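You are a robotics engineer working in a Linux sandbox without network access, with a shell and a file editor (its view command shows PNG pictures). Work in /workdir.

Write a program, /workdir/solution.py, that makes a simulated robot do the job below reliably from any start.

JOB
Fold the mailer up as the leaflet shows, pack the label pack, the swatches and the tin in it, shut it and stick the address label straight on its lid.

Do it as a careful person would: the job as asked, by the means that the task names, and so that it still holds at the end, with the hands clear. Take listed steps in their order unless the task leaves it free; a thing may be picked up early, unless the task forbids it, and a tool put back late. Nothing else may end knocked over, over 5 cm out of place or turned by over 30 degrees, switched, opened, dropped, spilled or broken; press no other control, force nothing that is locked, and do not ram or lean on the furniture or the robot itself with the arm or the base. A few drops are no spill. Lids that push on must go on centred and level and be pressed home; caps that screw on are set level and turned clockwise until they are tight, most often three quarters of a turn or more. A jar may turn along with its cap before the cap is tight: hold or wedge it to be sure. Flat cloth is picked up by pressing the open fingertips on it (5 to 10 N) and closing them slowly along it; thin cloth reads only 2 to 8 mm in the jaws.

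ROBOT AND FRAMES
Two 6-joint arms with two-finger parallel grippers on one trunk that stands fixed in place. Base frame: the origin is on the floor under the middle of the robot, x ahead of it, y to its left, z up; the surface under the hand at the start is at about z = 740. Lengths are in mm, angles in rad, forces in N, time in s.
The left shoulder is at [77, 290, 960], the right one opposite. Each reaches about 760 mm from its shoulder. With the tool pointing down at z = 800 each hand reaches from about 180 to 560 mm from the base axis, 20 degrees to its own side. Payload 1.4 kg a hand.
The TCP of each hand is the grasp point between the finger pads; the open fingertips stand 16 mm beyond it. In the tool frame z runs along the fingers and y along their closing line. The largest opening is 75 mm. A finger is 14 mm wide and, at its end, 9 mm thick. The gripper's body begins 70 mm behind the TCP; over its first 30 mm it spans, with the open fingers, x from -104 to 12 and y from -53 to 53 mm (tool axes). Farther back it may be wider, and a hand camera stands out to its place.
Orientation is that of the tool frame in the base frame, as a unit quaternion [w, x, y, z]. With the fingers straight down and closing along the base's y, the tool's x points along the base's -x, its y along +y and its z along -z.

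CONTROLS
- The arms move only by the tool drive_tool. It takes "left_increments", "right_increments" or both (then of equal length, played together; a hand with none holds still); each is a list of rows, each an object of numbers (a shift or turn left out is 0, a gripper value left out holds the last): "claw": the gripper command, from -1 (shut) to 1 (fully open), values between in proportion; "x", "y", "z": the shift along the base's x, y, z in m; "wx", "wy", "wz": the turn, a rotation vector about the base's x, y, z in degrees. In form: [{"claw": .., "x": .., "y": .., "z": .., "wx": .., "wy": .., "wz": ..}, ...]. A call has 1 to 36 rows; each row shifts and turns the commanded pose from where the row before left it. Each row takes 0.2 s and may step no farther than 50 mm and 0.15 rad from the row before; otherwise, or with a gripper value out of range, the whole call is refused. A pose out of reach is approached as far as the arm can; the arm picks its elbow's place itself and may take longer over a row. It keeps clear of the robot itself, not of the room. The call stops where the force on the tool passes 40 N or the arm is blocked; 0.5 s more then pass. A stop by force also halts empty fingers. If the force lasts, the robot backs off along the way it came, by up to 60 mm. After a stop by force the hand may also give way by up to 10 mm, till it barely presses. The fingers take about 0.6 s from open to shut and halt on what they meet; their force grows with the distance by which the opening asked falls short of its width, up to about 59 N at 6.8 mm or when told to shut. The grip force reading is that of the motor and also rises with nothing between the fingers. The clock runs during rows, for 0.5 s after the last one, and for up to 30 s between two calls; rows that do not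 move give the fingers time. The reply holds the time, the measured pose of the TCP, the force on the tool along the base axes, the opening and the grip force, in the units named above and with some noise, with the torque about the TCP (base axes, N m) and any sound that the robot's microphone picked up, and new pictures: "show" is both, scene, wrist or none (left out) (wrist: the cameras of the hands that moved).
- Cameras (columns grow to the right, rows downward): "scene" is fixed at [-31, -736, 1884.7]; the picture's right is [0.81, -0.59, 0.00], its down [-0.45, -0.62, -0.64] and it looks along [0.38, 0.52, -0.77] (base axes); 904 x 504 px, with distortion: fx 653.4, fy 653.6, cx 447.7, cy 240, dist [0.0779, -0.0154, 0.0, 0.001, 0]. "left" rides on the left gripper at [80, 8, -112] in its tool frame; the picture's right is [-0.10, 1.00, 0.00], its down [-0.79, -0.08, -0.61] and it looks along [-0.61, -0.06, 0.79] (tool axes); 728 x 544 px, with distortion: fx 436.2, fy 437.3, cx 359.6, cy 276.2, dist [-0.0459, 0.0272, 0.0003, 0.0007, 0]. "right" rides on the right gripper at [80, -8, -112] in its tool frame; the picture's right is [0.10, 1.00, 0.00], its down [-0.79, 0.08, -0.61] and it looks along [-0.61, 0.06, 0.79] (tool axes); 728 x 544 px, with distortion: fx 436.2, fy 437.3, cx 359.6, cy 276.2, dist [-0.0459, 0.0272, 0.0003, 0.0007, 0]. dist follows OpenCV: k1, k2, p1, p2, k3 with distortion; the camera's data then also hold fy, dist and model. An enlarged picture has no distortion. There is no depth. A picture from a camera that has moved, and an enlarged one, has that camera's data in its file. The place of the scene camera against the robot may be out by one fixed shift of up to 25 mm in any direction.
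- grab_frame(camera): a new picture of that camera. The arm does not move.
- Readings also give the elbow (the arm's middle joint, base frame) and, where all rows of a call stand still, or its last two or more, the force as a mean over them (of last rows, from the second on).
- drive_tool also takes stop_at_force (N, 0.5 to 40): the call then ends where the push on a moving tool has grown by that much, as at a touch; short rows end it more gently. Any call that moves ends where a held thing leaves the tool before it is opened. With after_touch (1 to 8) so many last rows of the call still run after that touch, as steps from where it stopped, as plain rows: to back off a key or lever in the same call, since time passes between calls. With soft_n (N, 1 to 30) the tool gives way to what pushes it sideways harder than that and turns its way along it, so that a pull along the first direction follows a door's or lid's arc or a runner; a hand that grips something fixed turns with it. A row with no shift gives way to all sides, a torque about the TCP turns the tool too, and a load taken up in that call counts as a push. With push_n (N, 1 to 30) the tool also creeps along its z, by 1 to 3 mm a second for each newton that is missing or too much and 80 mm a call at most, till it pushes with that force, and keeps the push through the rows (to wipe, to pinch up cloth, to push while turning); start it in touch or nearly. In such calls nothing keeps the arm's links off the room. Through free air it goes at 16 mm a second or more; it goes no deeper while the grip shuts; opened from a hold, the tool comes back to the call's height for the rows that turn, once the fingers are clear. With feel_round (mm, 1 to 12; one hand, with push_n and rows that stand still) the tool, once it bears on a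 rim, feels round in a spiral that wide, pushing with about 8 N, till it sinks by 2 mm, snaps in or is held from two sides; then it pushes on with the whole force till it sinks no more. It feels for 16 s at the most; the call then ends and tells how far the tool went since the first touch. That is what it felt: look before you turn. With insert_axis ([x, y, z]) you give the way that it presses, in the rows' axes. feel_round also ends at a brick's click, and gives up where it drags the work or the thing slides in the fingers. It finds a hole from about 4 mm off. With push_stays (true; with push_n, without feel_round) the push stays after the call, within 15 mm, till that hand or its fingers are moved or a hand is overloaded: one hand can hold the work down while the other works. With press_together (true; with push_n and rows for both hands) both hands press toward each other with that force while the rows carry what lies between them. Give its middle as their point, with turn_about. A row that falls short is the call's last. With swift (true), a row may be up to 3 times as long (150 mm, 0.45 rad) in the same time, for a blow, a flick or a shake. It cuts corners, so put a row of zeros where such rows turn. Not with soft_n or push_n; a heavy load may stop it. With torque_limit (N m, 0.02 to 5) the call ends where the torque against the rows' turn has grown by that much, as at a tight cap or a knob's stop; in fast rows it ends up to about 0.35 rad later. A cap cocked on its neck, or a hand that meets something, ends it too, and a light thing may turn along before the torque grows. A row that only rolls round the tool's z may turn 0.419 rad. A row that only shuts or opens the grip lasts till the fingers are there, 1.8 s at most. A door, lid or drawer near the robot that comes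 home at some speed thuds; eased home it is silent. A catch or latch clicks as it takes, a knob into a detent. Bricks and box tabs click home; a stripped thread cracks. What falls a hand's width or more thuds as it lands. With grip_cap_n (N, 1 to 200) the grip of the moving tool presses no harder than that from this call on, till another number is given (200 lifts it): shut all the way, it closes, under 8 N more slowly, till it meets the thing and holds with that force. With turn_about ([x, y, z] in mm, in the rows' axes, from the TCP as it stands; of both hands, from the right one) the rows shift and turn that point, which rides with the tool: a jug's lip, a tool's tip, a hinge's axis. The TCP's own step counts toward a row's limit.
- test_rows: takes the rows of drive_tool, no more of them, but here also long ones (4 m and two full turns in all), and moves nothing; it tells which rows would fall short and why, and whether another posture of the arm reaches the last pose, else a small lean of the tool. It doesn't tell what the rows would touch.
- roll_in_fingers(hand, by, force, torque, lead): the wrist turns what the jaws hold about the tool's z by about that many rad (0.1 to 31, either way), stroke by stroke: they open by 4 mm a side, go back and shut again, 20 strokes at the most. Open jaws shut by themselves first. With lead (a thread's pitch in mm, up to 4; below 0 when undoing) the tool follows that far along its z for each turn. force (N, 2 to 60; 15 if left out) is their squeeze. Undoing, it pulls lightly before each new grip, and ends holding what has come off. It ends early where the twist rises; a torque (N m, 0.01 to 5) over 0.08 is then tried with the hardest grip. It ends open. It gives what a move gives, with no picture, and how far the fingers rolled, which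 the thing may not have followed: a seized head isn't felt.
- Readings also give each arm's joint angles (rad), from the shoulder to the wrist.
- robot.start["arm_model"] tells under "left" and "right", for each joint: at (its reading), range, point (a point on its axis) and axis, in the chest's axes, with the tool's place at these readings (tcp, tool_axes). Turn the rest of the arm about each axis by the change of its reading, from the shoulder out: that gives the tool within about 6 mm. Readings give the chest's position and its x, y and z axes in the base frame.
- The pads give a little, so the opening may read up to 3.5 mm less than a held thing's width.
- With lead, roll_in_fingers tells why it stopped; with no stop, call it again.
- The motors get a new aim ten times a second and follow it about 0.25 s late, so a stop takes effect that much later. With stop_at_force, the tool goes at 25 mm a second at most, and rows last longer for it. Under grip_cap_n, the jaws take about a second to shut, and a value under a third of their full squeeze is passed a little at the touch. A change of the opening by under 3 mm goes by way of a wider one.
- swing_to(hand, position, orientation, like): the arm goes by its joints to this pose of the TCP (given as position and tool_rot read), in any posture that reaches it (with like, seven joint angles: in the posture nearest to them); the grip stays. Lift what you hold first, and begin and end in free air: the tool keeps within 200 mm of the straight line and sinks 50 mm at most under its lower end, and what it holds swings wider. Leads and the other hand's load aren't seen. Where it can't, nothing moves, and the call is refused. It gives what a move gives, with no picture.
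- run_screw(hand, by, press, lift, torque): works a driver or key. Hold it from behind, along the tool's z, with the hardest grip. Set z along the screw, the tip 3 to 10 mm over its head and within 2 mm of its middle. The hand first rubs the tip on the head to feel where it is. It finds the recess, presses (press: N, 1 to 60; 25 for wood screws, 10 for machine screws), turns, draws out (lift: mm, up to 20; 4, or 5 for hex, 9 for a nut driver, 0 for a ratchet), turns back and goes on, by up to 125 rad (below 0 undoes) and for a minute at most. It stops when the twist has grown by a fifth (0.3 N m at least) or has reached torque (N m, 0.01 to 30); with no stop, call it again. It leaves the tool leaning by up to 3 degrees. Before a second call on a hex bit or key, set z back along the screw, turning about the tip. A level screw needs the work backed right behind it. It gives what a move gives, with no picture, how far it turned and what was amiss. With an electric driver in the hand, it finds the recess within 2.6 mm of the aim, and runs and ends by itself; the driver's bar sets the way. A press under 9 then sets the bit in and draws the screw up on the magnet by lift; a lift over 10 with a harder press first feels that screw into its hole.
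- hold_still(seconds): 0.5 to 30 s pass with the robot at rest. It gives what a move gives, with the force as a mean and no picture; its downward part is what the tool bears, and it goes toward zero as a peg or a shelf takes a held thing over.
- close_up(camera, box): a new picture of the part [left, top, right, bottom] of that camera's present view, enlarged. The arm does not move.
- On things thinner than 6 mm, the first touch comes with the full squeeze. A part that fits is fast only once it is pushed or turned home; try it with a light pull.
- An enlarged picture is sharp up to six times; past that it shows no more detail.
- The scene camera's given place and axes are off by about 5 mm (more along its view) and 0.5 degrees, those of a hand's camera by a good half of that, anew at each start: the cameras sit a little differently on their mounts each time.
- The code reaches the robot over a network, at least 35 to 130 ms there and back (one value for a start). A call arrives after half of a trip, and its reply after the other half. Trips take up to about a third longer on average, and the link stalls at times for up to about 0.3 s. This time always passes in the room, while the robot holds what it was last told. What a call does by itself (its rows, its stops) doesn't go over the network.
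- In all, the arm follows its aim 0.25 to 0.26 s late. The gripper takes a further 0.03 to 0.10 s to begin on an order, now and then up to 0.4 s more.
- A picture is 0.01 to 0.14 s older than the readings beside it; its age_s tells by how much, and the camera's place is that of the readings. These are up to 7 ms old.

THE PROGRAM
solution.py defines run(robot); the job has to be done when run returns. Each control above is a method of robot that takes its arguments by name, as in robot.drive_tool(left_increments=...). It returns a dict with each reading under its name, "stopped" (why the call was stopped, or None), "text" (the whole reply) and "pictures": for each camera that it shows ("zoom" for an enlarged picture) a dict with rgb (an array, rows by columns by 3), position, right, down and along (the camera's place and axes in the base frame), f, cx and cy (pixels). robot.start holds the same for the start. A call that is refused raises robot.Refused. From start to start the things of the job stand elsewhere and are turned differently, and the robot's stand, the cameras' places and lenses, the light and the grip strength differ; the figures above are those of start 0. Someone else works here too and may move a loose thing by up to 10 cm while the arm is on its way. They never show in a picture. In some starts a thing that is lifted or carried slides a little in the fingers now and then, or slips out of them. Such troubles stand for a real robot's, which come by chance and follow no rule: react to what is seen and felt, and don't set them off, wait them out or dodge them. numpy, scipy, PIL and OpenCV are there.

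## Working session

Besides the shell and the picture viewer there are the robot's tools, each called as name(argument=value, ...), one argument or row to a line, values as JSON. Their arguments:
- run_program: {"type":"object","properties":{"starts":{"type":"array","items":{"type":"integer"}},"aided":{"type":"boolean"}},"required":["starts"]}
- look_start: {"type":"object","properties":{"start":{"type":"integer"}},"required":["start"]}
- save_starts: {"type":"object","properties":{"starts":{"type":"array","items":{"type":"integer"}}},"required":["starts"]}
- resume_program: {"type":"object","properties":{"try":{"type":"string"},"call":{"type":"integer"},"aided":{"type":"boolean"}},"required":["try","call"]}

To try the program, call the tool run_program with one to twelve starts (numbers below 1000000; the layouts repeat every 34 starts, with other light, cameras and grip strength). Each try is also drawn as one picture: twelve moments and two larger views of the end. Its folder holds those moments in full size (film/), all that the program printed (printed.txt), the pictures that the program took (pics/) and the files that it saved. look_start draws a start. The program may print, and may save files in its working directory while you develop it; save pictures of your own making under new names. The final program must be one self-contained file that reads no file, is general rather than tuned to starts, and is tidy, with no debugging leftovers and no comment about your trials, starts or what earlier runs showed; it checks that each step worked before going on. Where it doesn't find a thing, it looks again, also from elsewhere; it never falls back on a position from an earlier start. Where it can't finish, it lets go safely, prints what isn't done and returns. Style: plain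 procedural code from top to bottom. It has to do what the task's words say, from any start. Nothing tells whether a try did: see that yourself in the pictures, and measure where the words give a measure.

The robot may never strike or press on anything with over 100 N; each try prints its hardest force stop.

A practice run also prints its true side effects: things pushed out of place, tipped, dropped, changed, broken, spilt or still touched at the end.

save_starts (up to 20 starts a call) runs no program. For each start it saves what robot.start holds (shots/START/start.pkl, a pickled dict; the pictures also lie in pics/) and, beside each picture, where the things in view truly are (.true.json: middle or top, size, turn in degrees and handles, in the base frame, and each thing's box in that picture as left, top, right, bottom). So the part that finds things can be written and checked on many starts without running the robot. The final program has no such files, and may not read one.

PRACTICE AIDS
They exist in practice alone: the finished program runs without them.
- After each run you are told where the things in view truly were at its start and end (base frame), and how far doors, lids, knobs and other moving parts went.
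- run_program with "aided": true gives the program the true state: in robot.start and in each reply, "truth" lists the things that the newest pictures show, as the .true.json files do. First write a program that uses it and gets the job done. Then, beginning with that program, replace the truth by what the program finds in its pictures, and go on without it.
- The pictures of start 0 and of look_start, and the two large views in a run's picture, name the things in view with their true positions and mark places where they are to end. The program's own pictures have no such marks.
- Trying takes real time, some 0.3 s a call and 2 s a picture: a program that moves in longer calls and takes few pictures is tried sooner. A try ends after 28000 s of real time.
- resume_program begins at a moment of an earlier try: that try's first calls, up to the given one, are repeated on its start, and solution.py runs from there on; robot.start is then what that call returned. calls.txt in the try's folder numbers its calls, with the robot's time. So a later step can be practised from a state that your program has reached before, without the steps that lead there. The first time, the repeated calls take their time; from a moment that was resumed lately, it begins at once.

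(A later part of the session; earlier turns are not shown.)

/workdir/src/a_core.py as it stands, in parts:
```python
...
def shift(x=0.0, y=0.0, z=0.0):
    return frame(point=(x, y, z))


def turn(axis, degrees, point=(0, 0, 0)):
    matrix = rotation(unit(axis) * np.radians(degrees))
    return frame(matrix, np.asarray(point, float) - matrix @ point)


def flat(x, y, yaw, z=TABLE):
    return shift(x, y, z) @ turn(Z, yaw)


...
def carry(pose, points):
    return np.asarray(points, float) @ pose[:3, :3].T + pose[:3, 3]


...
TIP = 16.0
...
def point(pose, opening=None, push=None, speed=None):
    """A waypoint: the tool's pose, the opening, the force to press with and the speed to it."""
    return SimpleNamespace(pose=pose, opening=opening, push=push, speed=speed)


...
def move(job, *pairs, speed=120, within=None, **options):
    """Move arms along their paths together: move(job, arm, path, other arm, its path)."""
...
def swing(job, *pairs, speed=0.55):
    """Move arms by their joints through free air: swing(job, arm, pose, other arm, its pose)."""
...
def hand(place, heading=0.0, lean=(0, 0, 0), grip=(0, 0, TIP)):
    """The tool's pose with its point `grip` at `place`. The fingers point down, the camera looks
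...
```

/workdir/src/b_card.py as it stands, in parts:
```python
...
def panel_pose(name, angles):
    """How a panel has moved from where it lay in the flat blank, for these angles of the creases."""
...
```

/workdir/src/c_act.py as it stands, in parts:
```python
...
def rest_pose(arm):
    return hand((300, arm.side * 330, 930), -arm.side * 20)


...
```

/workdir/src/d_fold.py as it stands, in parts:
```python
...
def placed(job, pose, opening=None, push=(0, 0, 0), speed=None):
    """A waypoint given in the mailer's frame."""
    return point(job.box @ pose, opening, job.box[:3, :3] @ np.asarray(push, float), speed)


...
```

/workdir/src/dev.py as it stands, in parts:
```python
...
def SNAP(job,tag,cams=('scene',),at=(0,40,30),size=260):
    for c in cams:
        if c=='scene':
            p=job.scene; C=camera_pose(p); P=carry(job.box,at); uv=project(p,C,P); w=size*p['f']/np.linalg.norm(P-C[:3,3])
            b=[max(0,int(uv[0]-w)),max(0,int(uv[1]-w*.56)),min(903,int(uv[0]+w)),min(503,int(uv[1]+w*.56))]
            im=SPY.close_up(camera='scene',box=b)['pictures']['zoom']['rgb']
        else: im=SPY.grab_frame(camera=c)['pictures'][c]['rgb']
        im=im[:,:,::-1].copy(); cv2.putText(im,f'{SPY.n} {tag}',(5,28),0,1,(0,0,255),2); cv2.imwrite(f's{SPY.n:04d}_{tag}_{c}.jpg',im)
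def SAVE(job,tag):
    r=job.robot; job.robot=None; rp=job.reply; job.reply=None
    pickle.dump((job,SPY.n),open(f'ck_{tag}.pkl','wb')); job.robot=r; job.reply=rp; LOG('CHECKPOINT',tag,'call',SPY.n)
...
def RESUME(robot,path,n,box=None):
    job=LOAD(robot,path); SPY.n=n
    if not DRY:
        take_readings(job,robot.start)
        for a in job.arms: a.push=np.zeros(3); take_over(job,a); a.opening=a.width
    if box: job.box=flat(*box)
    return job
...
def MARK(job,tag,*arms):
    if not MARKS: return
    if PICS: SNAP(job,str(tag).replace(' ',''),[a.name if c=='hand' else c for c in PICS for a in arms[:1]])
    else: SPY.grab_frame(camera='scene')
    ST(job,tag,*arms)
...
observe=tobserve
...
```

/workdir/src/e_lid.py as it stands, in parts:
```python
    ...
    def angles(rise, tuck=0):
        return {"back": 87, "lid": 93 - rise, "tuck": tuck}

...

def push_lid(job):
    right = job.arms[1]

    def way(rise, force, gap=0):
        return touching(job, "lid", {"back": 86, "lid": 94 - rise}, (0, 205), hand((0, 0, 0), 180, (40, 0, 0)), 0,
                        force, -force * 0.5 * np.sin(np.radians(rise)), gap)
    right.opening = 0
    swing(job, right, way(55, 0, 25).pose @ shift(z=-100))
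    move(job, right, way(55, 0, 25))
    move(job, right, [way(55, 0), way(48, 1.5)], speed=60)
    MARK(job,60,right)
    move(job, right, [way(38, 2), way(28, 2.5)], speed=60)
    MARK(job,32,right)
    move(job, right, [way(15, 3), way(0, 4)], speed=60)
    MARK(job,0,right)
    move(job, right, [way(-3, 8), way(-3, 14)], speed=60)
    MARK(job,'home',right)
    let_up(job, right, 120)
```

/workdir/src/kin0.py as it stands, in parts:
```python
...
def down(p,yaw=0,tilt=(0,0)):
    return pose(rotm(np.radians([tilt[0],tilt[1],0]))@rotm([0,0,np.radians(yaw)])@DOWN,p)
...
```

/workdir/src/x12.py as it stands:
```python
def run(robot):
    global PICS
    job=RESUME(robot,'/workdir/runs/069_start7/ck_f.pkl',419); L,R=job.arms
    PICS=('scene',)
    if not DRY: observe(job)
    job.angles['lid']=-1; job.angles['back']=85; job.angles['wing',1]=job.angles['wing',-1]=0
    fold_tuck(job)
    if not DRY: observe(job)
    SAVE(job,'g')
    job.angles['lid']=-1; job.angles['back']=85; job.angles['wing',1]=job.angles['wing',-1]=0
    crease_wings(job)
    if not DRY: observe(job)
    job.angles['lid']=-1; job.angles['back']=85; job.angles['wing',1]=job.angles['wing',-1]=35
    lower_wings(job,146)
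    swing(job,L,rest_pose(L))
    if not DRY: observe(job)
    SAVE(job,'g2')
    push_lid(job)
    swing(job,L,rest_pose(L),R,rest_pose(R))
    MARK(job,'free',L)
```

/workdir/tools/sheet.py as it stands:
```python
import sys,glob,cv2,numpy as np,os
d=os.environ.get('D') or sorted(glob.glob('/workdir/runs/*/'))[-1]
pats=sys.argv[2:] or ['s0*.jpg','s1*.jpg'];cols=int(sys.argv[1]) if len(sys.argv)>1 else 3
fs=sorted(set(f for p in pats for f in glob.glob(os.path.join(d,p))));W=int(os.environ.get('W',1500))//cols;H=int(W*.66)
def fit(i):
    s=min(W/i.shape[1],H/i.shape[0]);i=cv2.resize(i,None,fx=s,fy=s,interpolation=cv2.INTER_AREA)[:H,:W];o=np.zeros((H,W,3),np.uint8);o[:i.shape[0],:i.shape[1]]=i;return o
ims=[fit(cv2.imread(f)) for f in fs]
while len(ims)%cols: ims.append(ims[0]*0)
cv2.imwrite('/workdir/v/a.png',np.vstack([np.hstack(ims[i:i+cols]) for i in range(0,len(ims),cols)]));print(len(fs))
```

resume_program(
  try="runs/069_start7",
  call=419,
  aided=true,
)

```text
start 7: the program ran to its end; ended at 789 s after 68 calls; force stops 0; side effects: none; picture: runs/073_start7/film.png
truly, at the start (base frame, mm): mailer middle [362.0, -96.0, 741.0], turned -94.0 degrees; label pack middle [389.0, 230.0, 748.0], turned -74.0 degrees; mailer inside top [366.0, -96.0, 743.0], turned -94.0 degrees; address label middle [540.0, -438.0, 815.0], turned -63.0 degrees; mailer left front ear middle [282.0, 31.0, 741.0], turned to -0.0 degrees (shut 90.0, open 0.0); mailer right outer wall middle [353.0, -226.0, 741.0], turned to -0.0 degrees (shut 90.0, open 0.0); mailer right wall top middle [351.0, -260.0, 741.0], turned to 0.0 degrees (shut 90.0, open 0.0); mailer right front ear middle [265.0, -210.0, 741.0], turned to -0.0 degrees (shut 90.0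, open 0.0); mailer left outer wall middle [372.0, 34.0, 741.0], turned to -0.0 degrees (shut 90.0, open 0.0); mailer right back ear middle [443.0, -223.0, 741.0], turned to 0.0 degrees (shut 90.0, open 0.0); mailer left wall top middle [374.0, 69.0, 741.0], turned to 0.0 degrees (shut 90.0, open 0.0); mailer right inner wall middle [348.0, -295.0, 741.0], turned to 0.0 degrees (shut 90.0, open 0.0); mailer left inner wall middle [377.0, 103.0, 741.0], turned to 0.0 degrees (shut 90.0, open 0.0); mailer front wall middle [272.0, -89.0, 741.0], turned to 0.0 degrees (shut 90.0, open 0.0); mailer back wall middle [453.0, -102.0, 741.0], turned to -0.0 degrees (shut 90.0, open 0.0); mailer left back ear middle [460.0, 19.0, 741.0], turned to 0.0 degrees (shut 90.0, open 0.0)
truly, at the end (base frame, mm): mailer middle [362.0, -20.0, 741.0], turned -92.0 degrees; label pack middle [366.0, 37.0, 751.0], turned -7.0 degrees; mailer inside top [366.0, -20.0, 743.0], turned -92.0 degrees; swatches middle [359.0, -21.0, 751.0], turned -3.0 degrees; tin middle [355.0, -67.0, 751.0], turned -175.0 degrees; address label middle [540.0, -438.0, 815.0], turned -63.0 degrees; mailer right lid wing middle [367.0, -108.0, 830.0], turned to 87.7 degrees (shut 90.0, open 0.0); mailer right wall top middle [359.0, -115.0, 805.0], turned to 88.0 degrees (shut 90.0, open 0.0); mailer right front ear middle [323.0, -114.0, 774.0], turned to 89.5 degrees (shut 90.0, open 0.0); mailer right outer wall middle [358.0, -119.0, 773.0], turned to 89.5 degrees (shut 90.0, open 0.0); mailer right inner wall middle [359.0, -111.0, 774.0], turned to 91.4 degrees (shut 90.0, open 0.0); mailer right back ear middle [395.0, -117.0, 774.0], turned to 89.5 degrees (shut 90.0, open 0.0); mailer left lid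 wing middle [375.0, 67.0, 830.0], turned to 87.7 degrees (shut 90.0, open 0.0); mailer left wall top middle [366.0, 75.0, 805.0], turned to 85.2 degrees (shut 90.0, open 0.0); mailer left front ear middle [330.0, 76.0, 774.0], turned to 89.5 degrees (shut 90.0, open 0.0); mailer left outer wall middle [366.0, 78.0, 773.0], turned to 89.5 degrees (shut 90.0, open 0.0)
truly, parts that move: mailer left front ear turns from 90 (shut) to 0 (open) degrees: -0 at the start, -0 to 89.5 on the way, 89.5 at the end; mailer right outer wall turns from 90 (shut) to 0 (open) degrees: -0 at the start, -0 to 89.6 on the way, 89.5 at the end; mailer right wall top turns from 90 (shut) to 0 (open) degrees: 0 at the start, 0 to 88.4 on the way, 88 at the end; mailer right front ear turns from 90 (shut) to 0 (open) degrees: -0 at the start, -0 to 89.5 on the way, 89.5 at the end; mailer left outer wall turns from 90 (shut) to 0 (open) degrees: -0 at the start, -0 to 89.6 on the way, 89.5 at the end; mailer right back ear turns from 90 (shut) to 0 (open) degrees: 0 at the start, 0 to 89.6 on the way, 89.5 at the end; mailer left wall top turns from 90 (shut) to 0 (open) degrees: 0 at the start, 0 to 85.6 on the way, 85.2 at the end; mailer right inner wall turns from 90 (shut) to 0 (open) degrees: 0 at the start, 0 to 91.4 on the way, 91.4 at the end
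```

```bash
cd /workdir; ./l2 30 215; python3 tools/sheet.py 5
```

```text
[422 700s] ==> box=[387, -14, 741],-91,t0
[430 712s] held  l:tip[-77.1  72.  130.1] err[-2.1  0.3 -2.1] F[ 0.5 -1.7  8.3] w2 r:tip[ 16.  103.5 223.3] err[-2.   0.3  1.5] F[-1.2  2.5  0.8] w0 B=84 L=-1 box=[387, -14, 741],-90,t0
[432 714s] 50  l:tip[-77.1  70.6 130.1] err[-2.1 -1.  -2.2] F[ 0.3 -4.1 11. ] w2 r:tip[ 17.6  66.9 222.1] err[-0.4 12.7  9.5] F[2.2 0.8 2.8] w0 B=84 T=20 box=[382, -11, 742],-93,t0
[434 716s] 95  l:tip[-77.   70.7 130. ] err[-2.  -1.  -2.3] F[ 1.4 -3.   9.4] w2 r:tip[ 17.3  70.5 176.4] err[-0.7 -0.6 -5.1] F[ 1.4 -1.9  3.8] w59 B=84 T=107 box=[383, -12, 742],-92,t0
[436 717s] 133  l:tip[-77.5  76.9 129.1] err[-2.5  5.2 -3.2] F[1.8 1.4 7.9] w2 r:tip[ 19.3  84.8 155. ] err[ 1.3  7.8 -3.4] F[ 2.4 -7.9  6.1] w60 B=84 L=7 T=136 box=[389, -16, 749],-89,t7
[438 724s] squeezed  l:tip[-77.1  74.6 129.7] err[-2.1  3.  -2.6] F[-0.3 -1.2  9. ] w2 r:tip[ 16.1  72.5 158.4] err[-1.9  0.9  7. ] F[ 1.9 -2.9  1.4] w8 B=84 L=3 T=169 box=[385, -12, 746],-92,t4
[441 730s] ==> L=-1 T=100 box=[389, -18, 741],-92,t0
[441 730s] CHECKPOINT g call 441
[449 739s] gripped  l:tip[-120.9   71.3  132.9] err[ 0.1 -0.3  1. ] F[-0.3  2.2 -0.2] w2 r:tip[120.6  72.  132. ] err[-0.4  0.4  0.1] F[ 0.3  2.6 -0.6] w2 box=[389, -18, 742],-92,t0
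[451 743s] bent  l:tip[-95.2  38.  134.5] err[ 1.9 -1.6 -0.8] F[-2.1 -2.5  2.5] w2 r:tip[ 97.6  40.1 134.3] err[ 0.5  0.5 -0.9] F[ 2.2 -1.8  1.2] w2 T=100 lW=71 rW=73 box=[388, -20, 742],-91,t1
[453 746s] ==> T=100 lW=35 rW=36 box=[392, -20, 741],-91,t0
[461 757s] in  l:tip[-96.3  47.3 139.3] err[-4.  -0.7 -3.3] F[-4.8  3.5 -0.7] w27 r:tip[ 95.   48.1 138.8] err[ 2.7  0.  -3.8] F[ 6.4  3.5 -0.3] w27 T=100 lW=86 rW=87 box=[391, -19, 741],-91,t0
[463 758s] clamp  l:tip[-93.1  48.5 139.1] err[-1.5  0.5 -3.5] F[-8.7  3.   2.3] w27 r:tip[ 92.2  49.1 138.3] err[ 0.6  1.1 -4.4] F[11.2  2.2  2.5] w27 T=100 lW=88 rW=88 box=[392, -19, 741],-91,t0
[465 760s] 100  l:tip[-92.5  29.6 133.8] err[-1.   2.2 -0.7] F[-9.5  3.2  2.5] w27 r:tip[ 91.3  29.5 133.4] err[-0.3  2.2 -1.1] F[9.9 3.  1.4] w27 L=12 T=100 lW=88 rW=88 box=[391, -19, 741],-91,t0
[467 762s] 115  l:tip[-92.   12.2 124.8] err[-0.5  2.4  3.7] F[-9.8  1.8  3. ] w27 r:tip[ 91.2  12.  124.4] err[-0.3  2.2  3.3] F[9.8 2.8 1.7] w27 lW=89 rW=89 box=[391, -19, 741],-91,t0
[469 764s] 130  l:tip[-91.6   1.3 112.4] err[-0.1  4.6  9. ] F[-10.9   1.1   3.3] w27 r:tip[ 90.4   0.9 112.3] err[-1.1  4.2  8.8] F[11.   0.4  2.5] w27 lW=89 rW=90 box=[391, -19, 742],-91,t0
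[471 765s] 146  l:tip[-91.5  -6.3  85.8] err[-0.1  4.6  3.9] F[-9.8 -0.1  2.3] w27 r:tip[89.8 -6.6 86.2] err[-1.6  4.3  4.3] F[11.6 -0.7  3.5] w27 lW=88 rW=88 box=[402, -19, 741],-91,t0
[474 772s] ==> F=89 B=89 L=41 T=100 rW=87 box=[395, -19, 741],-91,t0
[474 772s] CHECKPOINT g2 call 474
[478 778s] 60  r:tip[ -2.5  14.3 130.8] err[ 2.9 -0.7 -0.7] F[-0.4  3.6  1.7] w0 F=89 B=89 L=43 T=100 lW=88 rW=88 box=[395, -19, 741],-91,t0
[480 780s] 32  r:tip[ -2.7  -3.6 108.9] err[ 2.6 -0.4 -0.2] F[0.9 3.2 2.8] w0 F=89 B=89 L=63 T=99 lW=88 rW=88 box=[395, -19, 741],-91,t0
[482 782s] 0  r:tip[-11.2   2.1 102.9] err[-5.8 21.7 32.5] F[ 6.  -1.8 19.2] w0 F=88 B=88 L=64 T=98 lW=88 rW=88 box=[397, -15, 741],-91,t0
[484 783s] home  r:tip[-11.7   3.2  91.2] err[-6.3 22.8 25.2] F[ 5.9  0.3 23. ] w0 F=84 B=84 L=70 T=88 lW=88 rW=88 box=[397, -15, 741],-91,t0
[487 789s] free  l:tip[-342.2  -98.7  193.5] err[ 2.  -0.7  3.5] F[ 0.5 -0.3 -1.5] w27 lW=88 rW=88 box=[362, -20, 741],-92,t0
18
```

View /workdir/v/a.png

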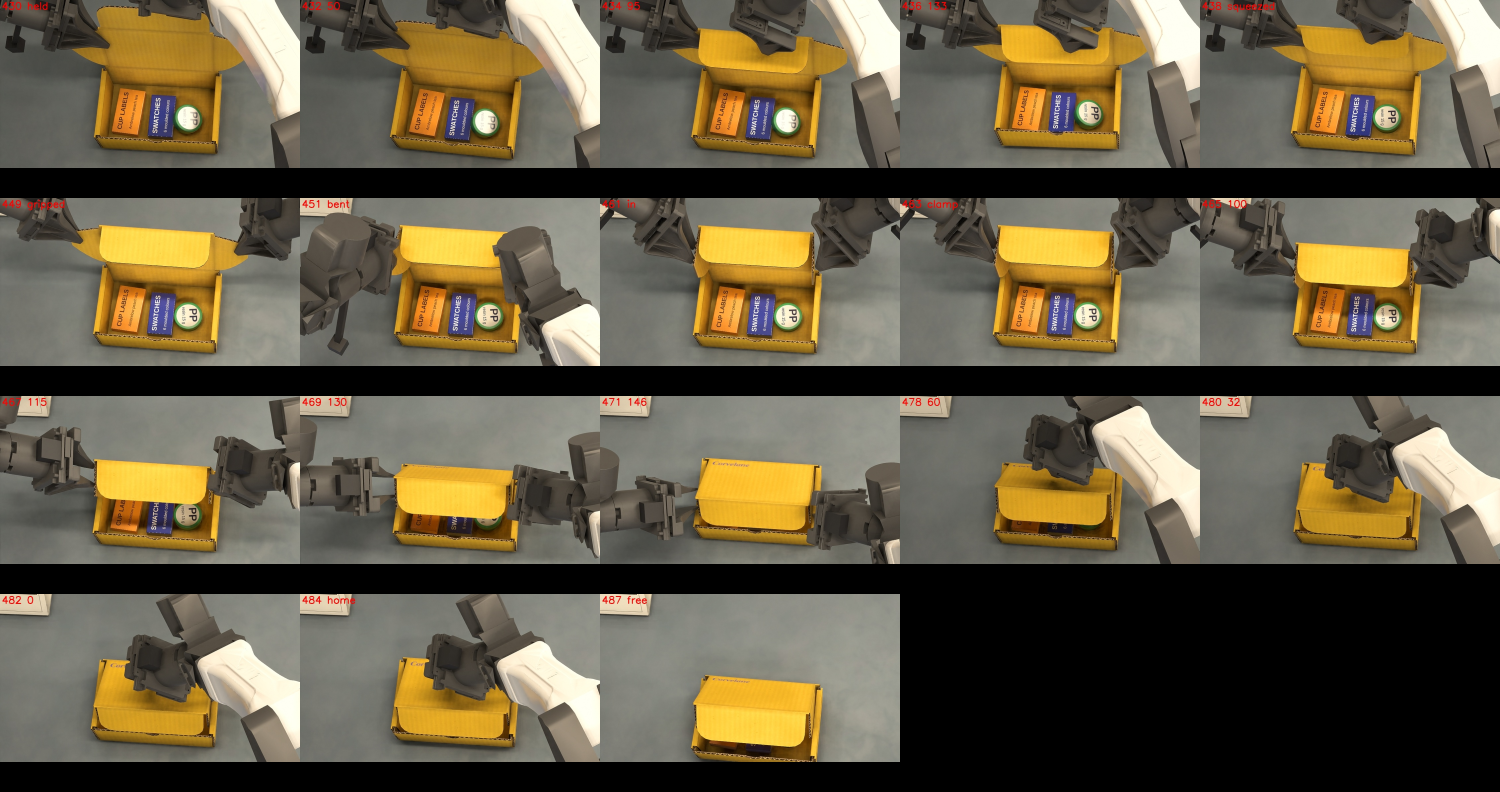

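```bash
cd /workdir
python3 - <<'E'
s=open('src/e_lid.py').read()
a=s.index('def push_lid')
s=s[:a]+'''def push_lid(job):
    """The open jaws straddle the lid's front edge, which draws the tuck in as the lid goes down."""
    right = job.arms[1]

    def way(rise, opening, force, gap=0.0, back=86.0):
        lid = panel_pose("lid", {"back": back, "lid": 180 - back - rise})
        tilt = np.interp(rise, [0, 16, 24], [0, 22, 52 - 24]) if rise < 24 else 52 - rise
        pose = turn(X, tilt) @ hand((0, 0, 0), 180, 22 * X)
        corner = carry(pose, (0, 0, TIP)) + carry(turn(X, tilt), (-6.5, opening / 2, -2.6))
        return placed(job, shift(*carry(lid, (0, 211, -gap)) - corner) @ pose, opening, (0, 0.3 * force, -force))

    rise = 180 - job.angles["back"] - job.angles["lid"]
    right.opening = 50
    swing(job, right, shift(0, -130, 50) @ way(rise, 50, 0, 12).pose)
    move(job, right, [shift(z=35) @ way(rise, 50, 0, 12).pose, way(rise, 50, 0, 12)], within=2.5)
    move(job, right, [way(rise - 4, 44, 0.5), way(38, 32, 1.5), way(32, 30, 2)], speed=50)
    MARK(job,32,right)
    move(job, right, [way(25, 30, 2.5), way(18, 30, 3)], speed=40)
    MARK(job,18,right)
    move(job, right, [way(16, 50, 3), way(8, 50, 3.5), way(0, 50, 4)], speed=50)
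    MARK(job,0,right)
    move(job, right, [way(-2, 50, 8), way(-2, 50, 12)], speed=60)
    MARK(job,'home',right)
    move(job, right, [way(0, 50, 3), way(5, 50, 1.5), way(12, 50, 1)], speed=20)
    MARK(job,'eased',right)
    move(job, right, [way(25, 50, 0), way(40, 50, 0), way(40, 50, 0, 40)], speed=30)
'''
open('src/e_lid.py','w').write(s)
open('src/x12.py','w').write('''def run(robot):
    global PICS
    job=RESUME(robot,'/workdir/runs/073_start7/ck_g2.pkl',474); L,R=job.arms
    PICS=('scene',)
    if not DRY: observe(job)
    job.angles['lid']=41; job.angles['back']=89
    push_lid(job)
    swing(job,L,rest_pose(L),R,rest_pose(R))
    MARK(job,'free',L)
    SAVE(job,'h')
''')
E
./mk x12.py; python3 tools/dry.py 7 2>&1 | grep -E '!!|EXC|time|rror'
```

```text
time 27
```

resume_program(
  try="runs/073_start7",
  call=474,
  aided=true,
)

```text
start 7: the program ran to its end; ended at 807 s after 21 calls; force stops 0; side effects: none; picture: runs/074_start7/film.png
truly, at the start (base frame, mm): mailer middle [362.0, -96.0, 741.0], turned -94.0 degrees; label pack middle [389.0, 230.0, 748.0], turned -74.0 degrees; mailer inside top [366.0, -96.0, 743.0], turned -94.0 degrees; address label middle [540.0, -438.0, 815.0], turned -63.0 degrees; mailer left front ear middle [282.0, 31.0, 741.0], turned to -0.0 degrees (shut 90.0, open 0.0); mailer right outer wall middle [353.0, -226.0, 741.0], turned to -0.0 degrees (shut 90.0, open 0.0); mailer right wall top middle [351.0, -260.0, 741.0], turned to 0.0 degrees (shut 90.0, open 0.0); mailer right front ear middle [265.0, -210.0, 741.0], turned to -0.0 degrees (shut 90.0, open 0.0); mailer left outer wall middle [372.0, 34.0, 741.0], turned to -0.0 degrees (shut 90.0, open 0.0); mailer right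 back ear middle [443.0, -223.0, 741.0], turned to 0.0 degrees (shut 90.0, open 0.0); mailer left wall top middle [374.0, 69.0, 741.0], turned to 0.0 degrees (shut 90.0, open 0.0); mailer right inner wall middle [348.0, -295.0, 741.0], turned to 0.0 degrees (shut 90.0, open 0.0); mailer left inner wall middle [377.0, 103.0, 741.0], turned to 0.0 degrees (shut 90.0, open 0.0); mailer front wall middle [272.0, -89.0, 741.0], turned to 0.0 degrees (shut 90.0, open 0.0); mailer back wall middle [453.0, -102.0, 741.0], turned to -0.0 degrees (shut 90.0, open 0.0); mailer left back ear middle [460.0, 19.0, 741.0], turned to 0.0 degrees (shut 90.0, open 0.0)
truly, at the end (base frame, mm): mailer middle [393.0, -19.0, 741.0], turned -92.0 degrees; label pack middle [397.0, 38.0, 751.0], turned -7.0 degrees; mailer inside top [397.0, -19.0, 743.0], turned -92.0 degrees; swatches middle [390.0, -20.0, 751.0], turned -3.0 degrees; tin middle [388.0, -66.0, 751.0], turned -175.0 degrees; address label middle [540.0, -438.0, 815.0], turned -63.0 degrees; mailer right wall top middle [390.0, -114.0, 805.0], turned to 85.9 degrees (shut 90.0, open 0.0); mailer right front ear middle [356.0, -112.0, 772.0], turned to 89.5 degrees (shut 90.0, open 0.0); mailer right outer wall middle [389.0, -117.0, 773.0], turned to 89.6 degrees (shut 90.0, open 0.0); mailer right inner wall middle [390.0, -110.0, 774.0], turned to 94.5 degrees (shut 90.0, open 0.0); mailer right lid wing middle [393.0, -106.0, 780.0], turned to 87.9 degrees (shut 90.0, open 0.0); mailer left wall top middle [397.0, 77.0, 805.0], turned to 83.8 degrees (shut 90.0, open 0.0); mailer right back ear middle [423.0, -115.0, 772.0], turned to 89.5 degrees (shut 90.0, open 0.0); mailer left front ear middle [363.0, 78.0,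 772.0], turned to 89.5 degrees (shut 90.0, open 0.0); mailer left outer wall middle [397.0, 80.0, 773.0], turned to 89.6 degrees (shut 90.0, open 0.0); mailer left inner wall middle [396.0, 73.0, 774.0], turned to 96.0 degrees (shut 90.0, open 0.0)
truly, parts that move: mailer left front ear turns from 90 (shut) to 0 (open) degrees: -0 at the start, -0 to 89.5 on the way, 89.5 at the end; mailer right outer wall turns from 90 (shut) to 0 (open) degrees: -0 at the start, -0 to 89.6 on the way, 89.6 at the end; mailer right wall top turns from 90 (shut) to 0 (open) degrees: 0 at the start, 0 to 88.3 on the way, 85.9 at the end; mailer right front ear turns from 90 (shut) to 0 (open) degrees: -0 at the start, -0 to 89.5 on the way, 89.5 at the end; mailer left outer wall turns from 90 (shut) to 0 (open) degrees: -0 at the start, -0 to 89.6 on the way, 89.6 at the end; mailer right back ear turns from 90 (shut) to 0 (open) degrees: 0 at the start, 0 to 89.6 on the way, 89.5 at the end; mailer left wall top turns from 90 (shut) to 0 (open) degrees: 0 at the start, 0 to 85.5 on the way, 83.8 at the end; mailer right inner wall turns from 90 (shut) to 0 (open) degrees: 0 at the start, 0 to 94.5 on the way, 94.5 at the end
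```

```bash
cd /workdir; ./l2 30 215; python3 tools/sheet.py 3
```

```text
[477 774s] ==> F=89 B=89 L=41 T=100 rW=87 box=[395, -19, 741],-91,t0
[484 785s] 32  r:tip[ 10.1 -24.  113.3] err[3.6 2.2 3.2] F[-2.3  1.9  1.4] w33 F=89 B=89 L=54 T=121 lW=88 rW=88 box=[393, -19, 741],-92,t0
[486 788s] 18  r:tip[  9.3 -32.7  90.7] err[2.8 2.9 1. ] F[ 1.5 -1.6  3.2] w30 F=89 B=89 L=71 T=124 lW=88 rW=88 box=[393, -18, 741],-92,t0
[488 791s] 0  r:tip[  9.8 -41.9  65.3] err[ 3.3  8.7 -3.1] F[ 2.3 -2.4  3.9] w50 F=89 B=89 L=94 T=99 rW=88 box=[393, -18, 741],-92,t0
[490 792s] home  r:tip[ 10.7 -42.1  64.3] err[ 4.2  8.5 -1.1] F[ 2.3 -4.2 15. ] w50 F=89 B=89 L=94 T=99 rW=88 box=[393, -18, 741],-92,t0
[492 797s] eased  r:tip[ 10.  -48.7  76.3] err[ 3.5 -0.7 -3.4] F[-1.   2.4 -1.1] w50 F=89 B=89 L=93 T=99 rW=88 box=[393, -19, 741],-92,t0
[495 807s] free  l:tip[-345.2 -101.1  189. ] err[-1.  -3.1 -1. ] F[ 0.7 -1.5 -0.8] w27 lI=96 rW=88 box=[393, -19, 741],-92,t0
[495 807s] CHECKPOINT h call 495
6
```

View /workdir/v/a.png

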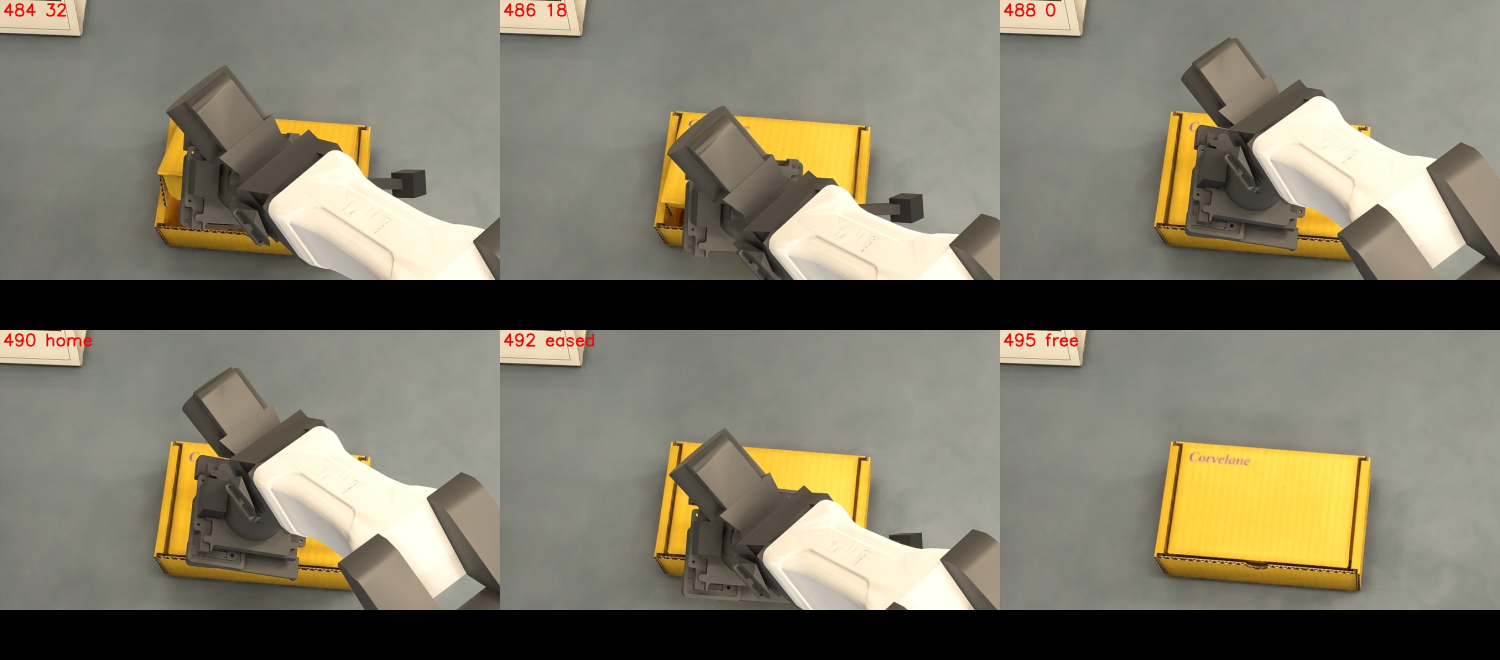

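```bash
cd /workdir
cp -r src src_ctx7a; python3 - <<'E'
import json
for s in (7,0):
    for t in json.load(open(f'/workdir/shots/{s}/pics/000_scene.true.json'))['things']:
        if 'label' in t['name'] and 'pack' not in t['name']: print(s,t)
E
cat > src/x12.py <<'E'
def run(robot):
    job=RESUME(robot,'/workdir/runs/074_start7/ck_h.pkl',495); L,R=job.arms
    F=flat(540,-437,-63,815)
    for k,(p,hd,ln) in enumerate((((0,-20,40),90,(0,-10,0)),((0,-75,5),90,(0,-45,0)),((45,-70,0),125,(25,-35,0)))):
        swing(job,R,F@hand(p,hd,ln)@shift(z=-40)); move(job,R,point(F@hand(p,hd,ln),75),within=2)
        job.box=F; SNAP(job,'f',['right'])
    SNAP(job,'f',at=(0,0,0),size=130)
E
./mk x12.py; python3 tools/dry.py 7 2>&1 | grep -E '!!|EXC|time|rror'
```

```text
7 {'name': 'address label', 'centre': [540.0, -438.0, 815.0], 'size': [60.0, 105.0, 0.0], 'yaw': -63.0, 'tilt': 0, 'foot_top_z': [814.0, 816.0], 'box': [595, 103, 653, 163]}
0 {'name': 'address label', 'centre': [615.0, -348.0, 815.0], 'size': [60.0, 105.0, 0.0], 'yaw': -60.0, 'tilt': 0, 'foot_top_z': [814.0, 816.0], 'box': [582, 294, 628, 348]}
[502 7s] !!  hands 537  table 90 LIMIT right j4 0.00
[502 7s] !!  hands 537  table 90 LIMIT right j4 0.00
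time 11
```

```bash
cd /workdir; sed -i 's/((45,-70,0),125,(25,-35,0))/((20,-80,-25),110,(20,-60,0))/' src/x12.py; ./mk x12.py; python3 tools/dry.py 7 2>&1 | grep -E '!!|EXC|time|rror'
```

```text
time 11
```

resume_program(
  try="runs/074_start7",
  call=495,
  aided=true,
)

```text
start 7: the program ran to its end; ended at 828 s after 21 calls; force stops 0; side effects: none; picture: runs/075_start7/film.png
truly, at the start (base frame, mm): mailer middle [362.0, -96.0, 741.0], turned -94.0 degrees; label pack middle [389.0, 230.0, 748.0], turned -74.0 degrees; mailer inside top [366.0, -96.0, 743.0], turned -94.0 degrees; address label middle [540.0, -438.0, 815.0], turned -63.0 degrees; mailer left front ear middle [282.0, 31.0, 741.0], turned to -0.0 degrees (shut 90.0, open 0.0); mailer right outer wall middle [353.0, -226.0, 741.0], turned to -0.0 degrees (shut 90.0, open 0.0); mailer right wall top middle [351.0, -260.0, 741.0], turned to 0.0 degrees (shut 90.0, open 0.0); mailer right front ear middle [265.0, -210.0, 741.0], turned to -0.0 degrees (shut 90.0, open 0.0); mailer left outer wall middle [372.0, 34.0, 741.0], turned to -0.0 degrees (shut 90.0, open 0.0); mailer right back ear middle [443.0, -223.0, 741.0], turned to 0.0 degrees (shut 90.0, open 0.0); mailer left wall top middle [374.0, 69.0, 741.0], turned to 0.0 degrees (shut 90.0, open 0.0); mailer right inner wall middle [348.0, -295.0, 741.0], turned to 0.0 degrees (shut 90.0, open 0.0); mailer left inner wall middle [377.0, 103.0, 741.0], turned to 0.0 degrees (shut 90.0, open 0.0); mailer front wall middle [272.0, -89.0, 741.0], turned to 0.0 degrees (shut 90.0, open 0.0); mailer back wall middle [453.0, -102.0, 741.0], turned to -0.0 degrees (shut 90.0, open 0.0); mailer left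 back ear middle [460.0, 19.0, 741.0], turned to 0.0 degrees (shut 90.0, open 0.0)
truly, at the end (base frame, mm): mailer middle [393.0, -19.0, 741.0], turned -92.0 degrees; label pack middle [397.0, 38.0, 751.0], turned -7.0 degrees; mailer inside top [397.0, -19.0, 743.0], turned -92.0 degrees; swatches middle [390.0, -20.0, 751.0], turned -3.0 degrees; tin middle [388.0, -66.0, 751.0], turned -175.0 degrees; address label middle [540.0, -438.0, 815.0], turned -63.0 degrees; label feeder middle [567.0, -424.0, 777.0], turned -63.0 degrees; mailer left wall top middle [397.0, 77.0, 805.0], turned to 83.8 degrees (shut 90.0, open 0.0); mailer left outer wall middle [397.0, 80.0, 773.0], turned to 89.6 degrees (shut 90.0, open 0.0); mailer left inner wall middle [396.0, 73.0, 774.0], turned to 96.0 degrees (shut 90.0, open 0.0); mailer left lid wing middle [399.0, 69.0, 780.0], turned to 88.5 degrees (shut 90.0, open 0.0); leaflet middle [662.0, 410.0, 873.0], turned -90.0 degrees; mailer lid middle [396.0, -19.0, 803.0], turned to 92.7 degrees (shut 90.0, open 0.0); mailer front wall middle [334.0, -16.0, 773.0], turned to 89.1 degrees (shut 90.0, open 0.0); mailer tuck flap middle [344.0, -17.0, 774.0], turned to 98.9 degrees (shut 90.0, open 0.0); mailer right back ear middle [423.0, -115.0, 772.0], turned to 89.5 degrees (shut 90.0, open 0.0)
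truly, parts that move: mailer left front ear turns from 90 (shut) to 0 (open) degrees: -0 at the start, -0 to 89.5 on the way, 89.5 at the end; mailer right outer wall turns from 90 (shut) to 0 (open) degrees: -0 at the start, -0 to 89.6 on the way, 89.6 at the end; mailer right wall top turns from 90 (shut) to 0 (open) degrees: 0 at the start, 0 to 88.2 on the way, 85.9 at the end; mailer right front ear turns from 90 (shut) to 0 (open) degrees: -0 at the start, -0 to 89.5 on the way, 89.5 at the end; mailer left outer wall turns from 90 (shut) to 0 (open) degrees: -0 at the start, -0 to 89.6 on the way, 89.6 at the end; mailer right back ear turns from 90 (shut) to 0 (open) degrees: 0 at the start, 0 to 89.5 on the way, 89.5 at the end; mailer left wall top turns from 90 (shut) to 0 (open) degrees: 0 at the start, 0 to 85.4 on the way, 83.8 at the end; mailer right inner wall turns from 90 (shut) to 0 (open) degrees: 0 at the start, 0 to 94.5 on the way, 94.5 at the end
```

```bash
cd /workdir; ./l2 3; python3 tools/sheet.py 2
```

```text
4cat: /workdir/runs/075_start7//log.txt: No such file or directory
```

View /workdir/v/a.png

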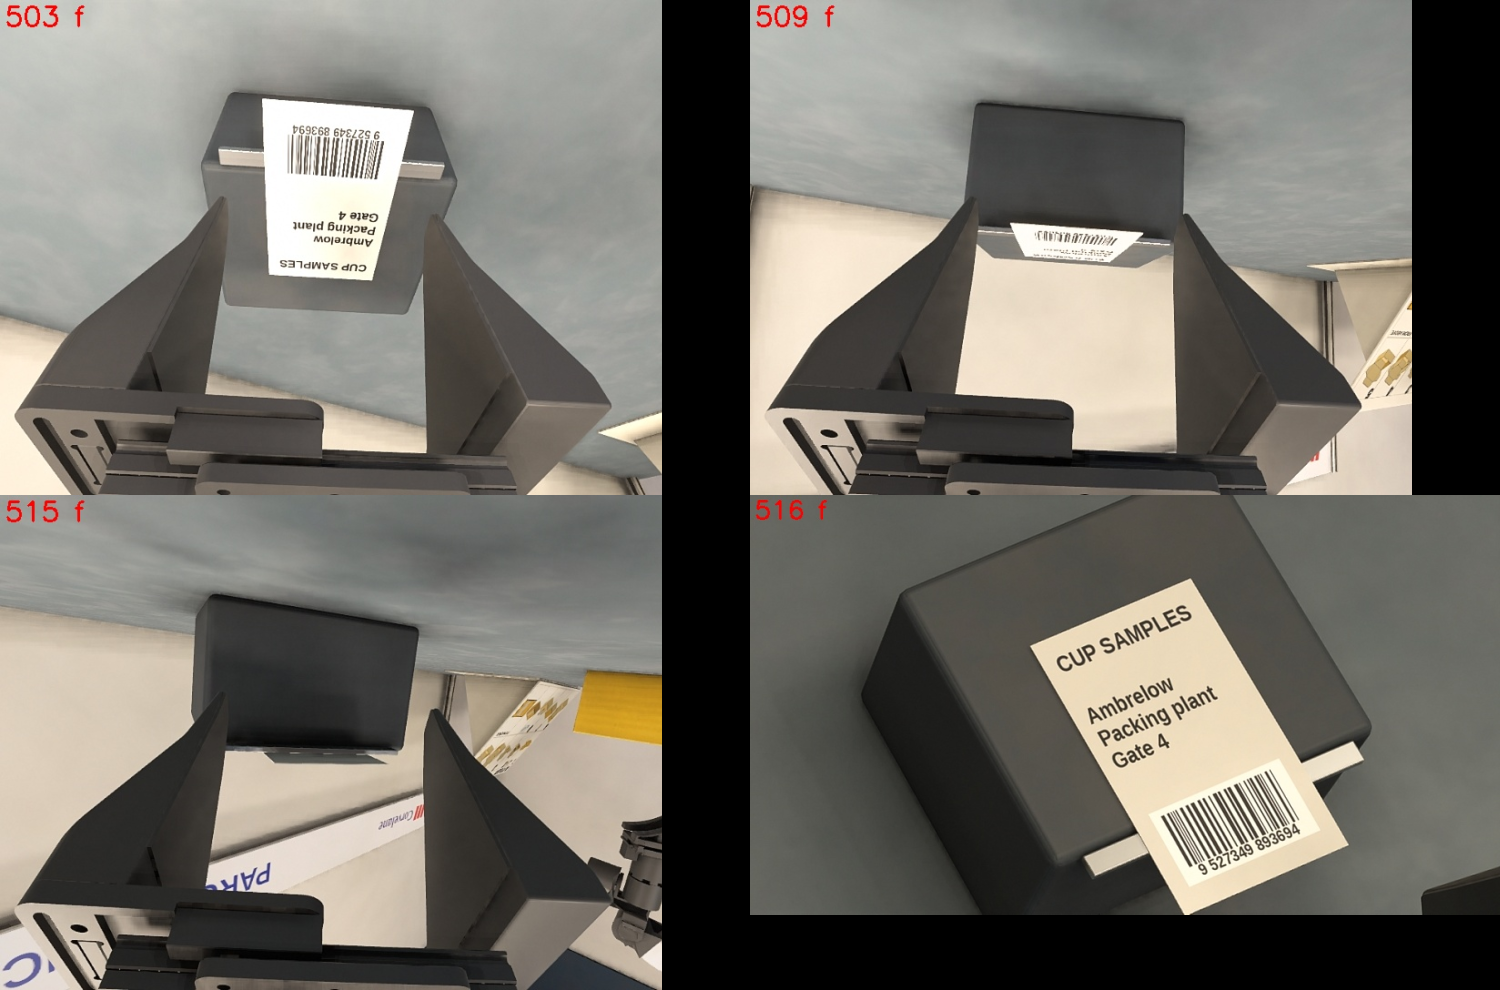

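```bash
cd /workdir; ls runs/004_start7/pics/*zoom.png; python3 - <<'E'
import cv2,glob,numpy as np
fs=sorted(glob.glob('/workdir/runs/004_start7/pics/*zoom.png'))
ims=[cv2.resize(cv2.imread(f),(364,272)) for f in fs]
while len(ims)%3: ims.append(ims[0]*0)
cv2.imwrite('/workdir/v/a.png',np.vstack([np.hstack(ims[i:i+3]) for i in range(0,len(ims),3)]))
import json
for s in range(34):
    for t in json.load(open(f'/workdir/shots/{s}/pics/000_scene.true.json'))['things']:
        if t['name']=='address label':
            c=np.array(t['centre'][:2]);a=np.radians(t['yaw']+90);d=np.array([np.cos(a),np.sin(a)]);e=c-45*d;r=e-(60,-300)
            print(s,int(np.linalg.norm(r)),int(np.degrees(np.arctan2(r[1],r[0]))),int(t['yaw']+90),end=' | ')
E
```

```text
runs/004_start7/pics/001_zoom.png
runs/004_start7/pics/002_zoom.png
runs/004_start7/pics/003_zoom.png
runs/004_start7/pics/004_zoom.png
runs/004_start7/pics/005_zoom.png
runs/004_start7/pics/006_zoom.png
runs/004_start7/pics/007_zoom.png
runs/004_start7/pics/008_zoom.png
runs/004_start7/pics/009_zoom.png
0 520 -7 30 | 1 498 -10 -22 | 2 414 -14 35 | 3 407 -20 12 | 4 375 -3 24 | 6 468 -11 -13 | 7 467 -19 27 | 8 485 -14 -5 | 9 299 -15 -4 | 10 429 -20 10 | 11 589 2 18 | 12 547 -11 20 | 13 395 0 -24 | 14 473 -23 19 | 15 541 -5 -6 | 16 367 -20 17 | 17 555 -12 28 | 18 384 -11 -22 | 19 349 -29 -29 | 20 391 4 -14 | 21 535 -14 32 | 22 465 -16 -3 | 23 509 -11 36 | 24 514 -1 -6 | 25 634 -16 25 | 26 452 -9 32 | 27 465 -5 -26 | 28 502 -5 -7 | 29 391 -5 7 | 30 371 1 0 | 31 575 0 16 | 32 516 -14 11 | 33 467 -16 -7 | 
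```

View /workdir/v/a.png

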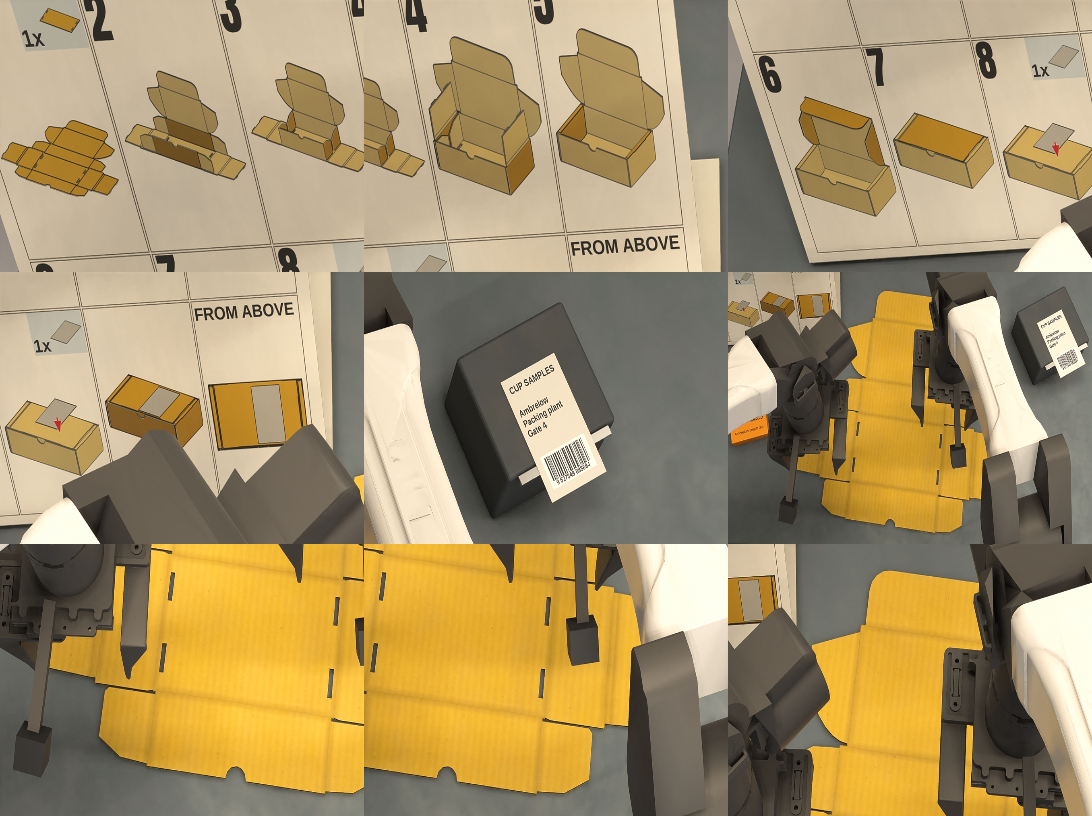

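```bash
cd /workdir; python3 - <<'E'
import cv2,numpy as np
im=cv2.imread('runs/004_start7/pics/004_zoom.png');print(im.shape)
h,w=im.shape[:2]
c=im[int(h*.33):int(h*.72),int(w*.54):int(w*.9)]
c=cv2.resize(c,None,fx=2.4,fy=2.4,interpolation=cv2.INTER_CUBIC)
f=c.astype(float)
dark=(f[...,0]<90).astype(np.uint8)
dark=cv2.morphologyEx(dark,cv2.MORPH_OPEN,np.ones((9,9)))
dark=cv2.morphologyEx(dark,cv2.MORPH_CLOSE,np.ones((9,9)))
n,l,st,_=cv2.connectedComponentsWithStats(dark);k=[i for i in range(1,n) if st[i,4]>15000]
P=np.argwhere(np.isin(l,k))[:,::-1].astype(np.int32);hull=cv2.convexHull(P);q=cv2.approxPolyDP(hull,15,True)[:,0].astype(np.float32);print(q)
q=q[np.argsort(np.arctan2(*(q-q.mean(0)).T[::-1]))]
H=cv2.getPerspectiveTransform(q,np.float32([(20,20),(820,20),(820,504),(20,504)]))
o=cv2.warpPerspective(c,H,(840,524));cv2.imwrite('v/a.png',o)
g=o[260,:,0]>100;print(np.flatnonzero(np.diff(g.astype(int))));g=o[:,500,0]>100;print(np.flatnonzero(np.diff(g.astype(int))))
E
```

```text
(506, 904, 3)
[[779. 443.]
 [727. 474.]
 [394. 474.]
 [128. 399.]
 [ 69. 106.]
 [627.  78.]
 [779. 362.]]Traceback (most recent call last):
  File "<stdin>", line 13, in <module>
cv2.error: OpenCV(4.12.0) /io/opencv/modules/imgproc/src/imgwarp.cpp:3565: error: (-215:Assertion failed) src.checkVector(2, CV_32F) == 4 && dst.checkVector(2, CV_32F) == 4 in function 'getPerspectiveTransform'
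```

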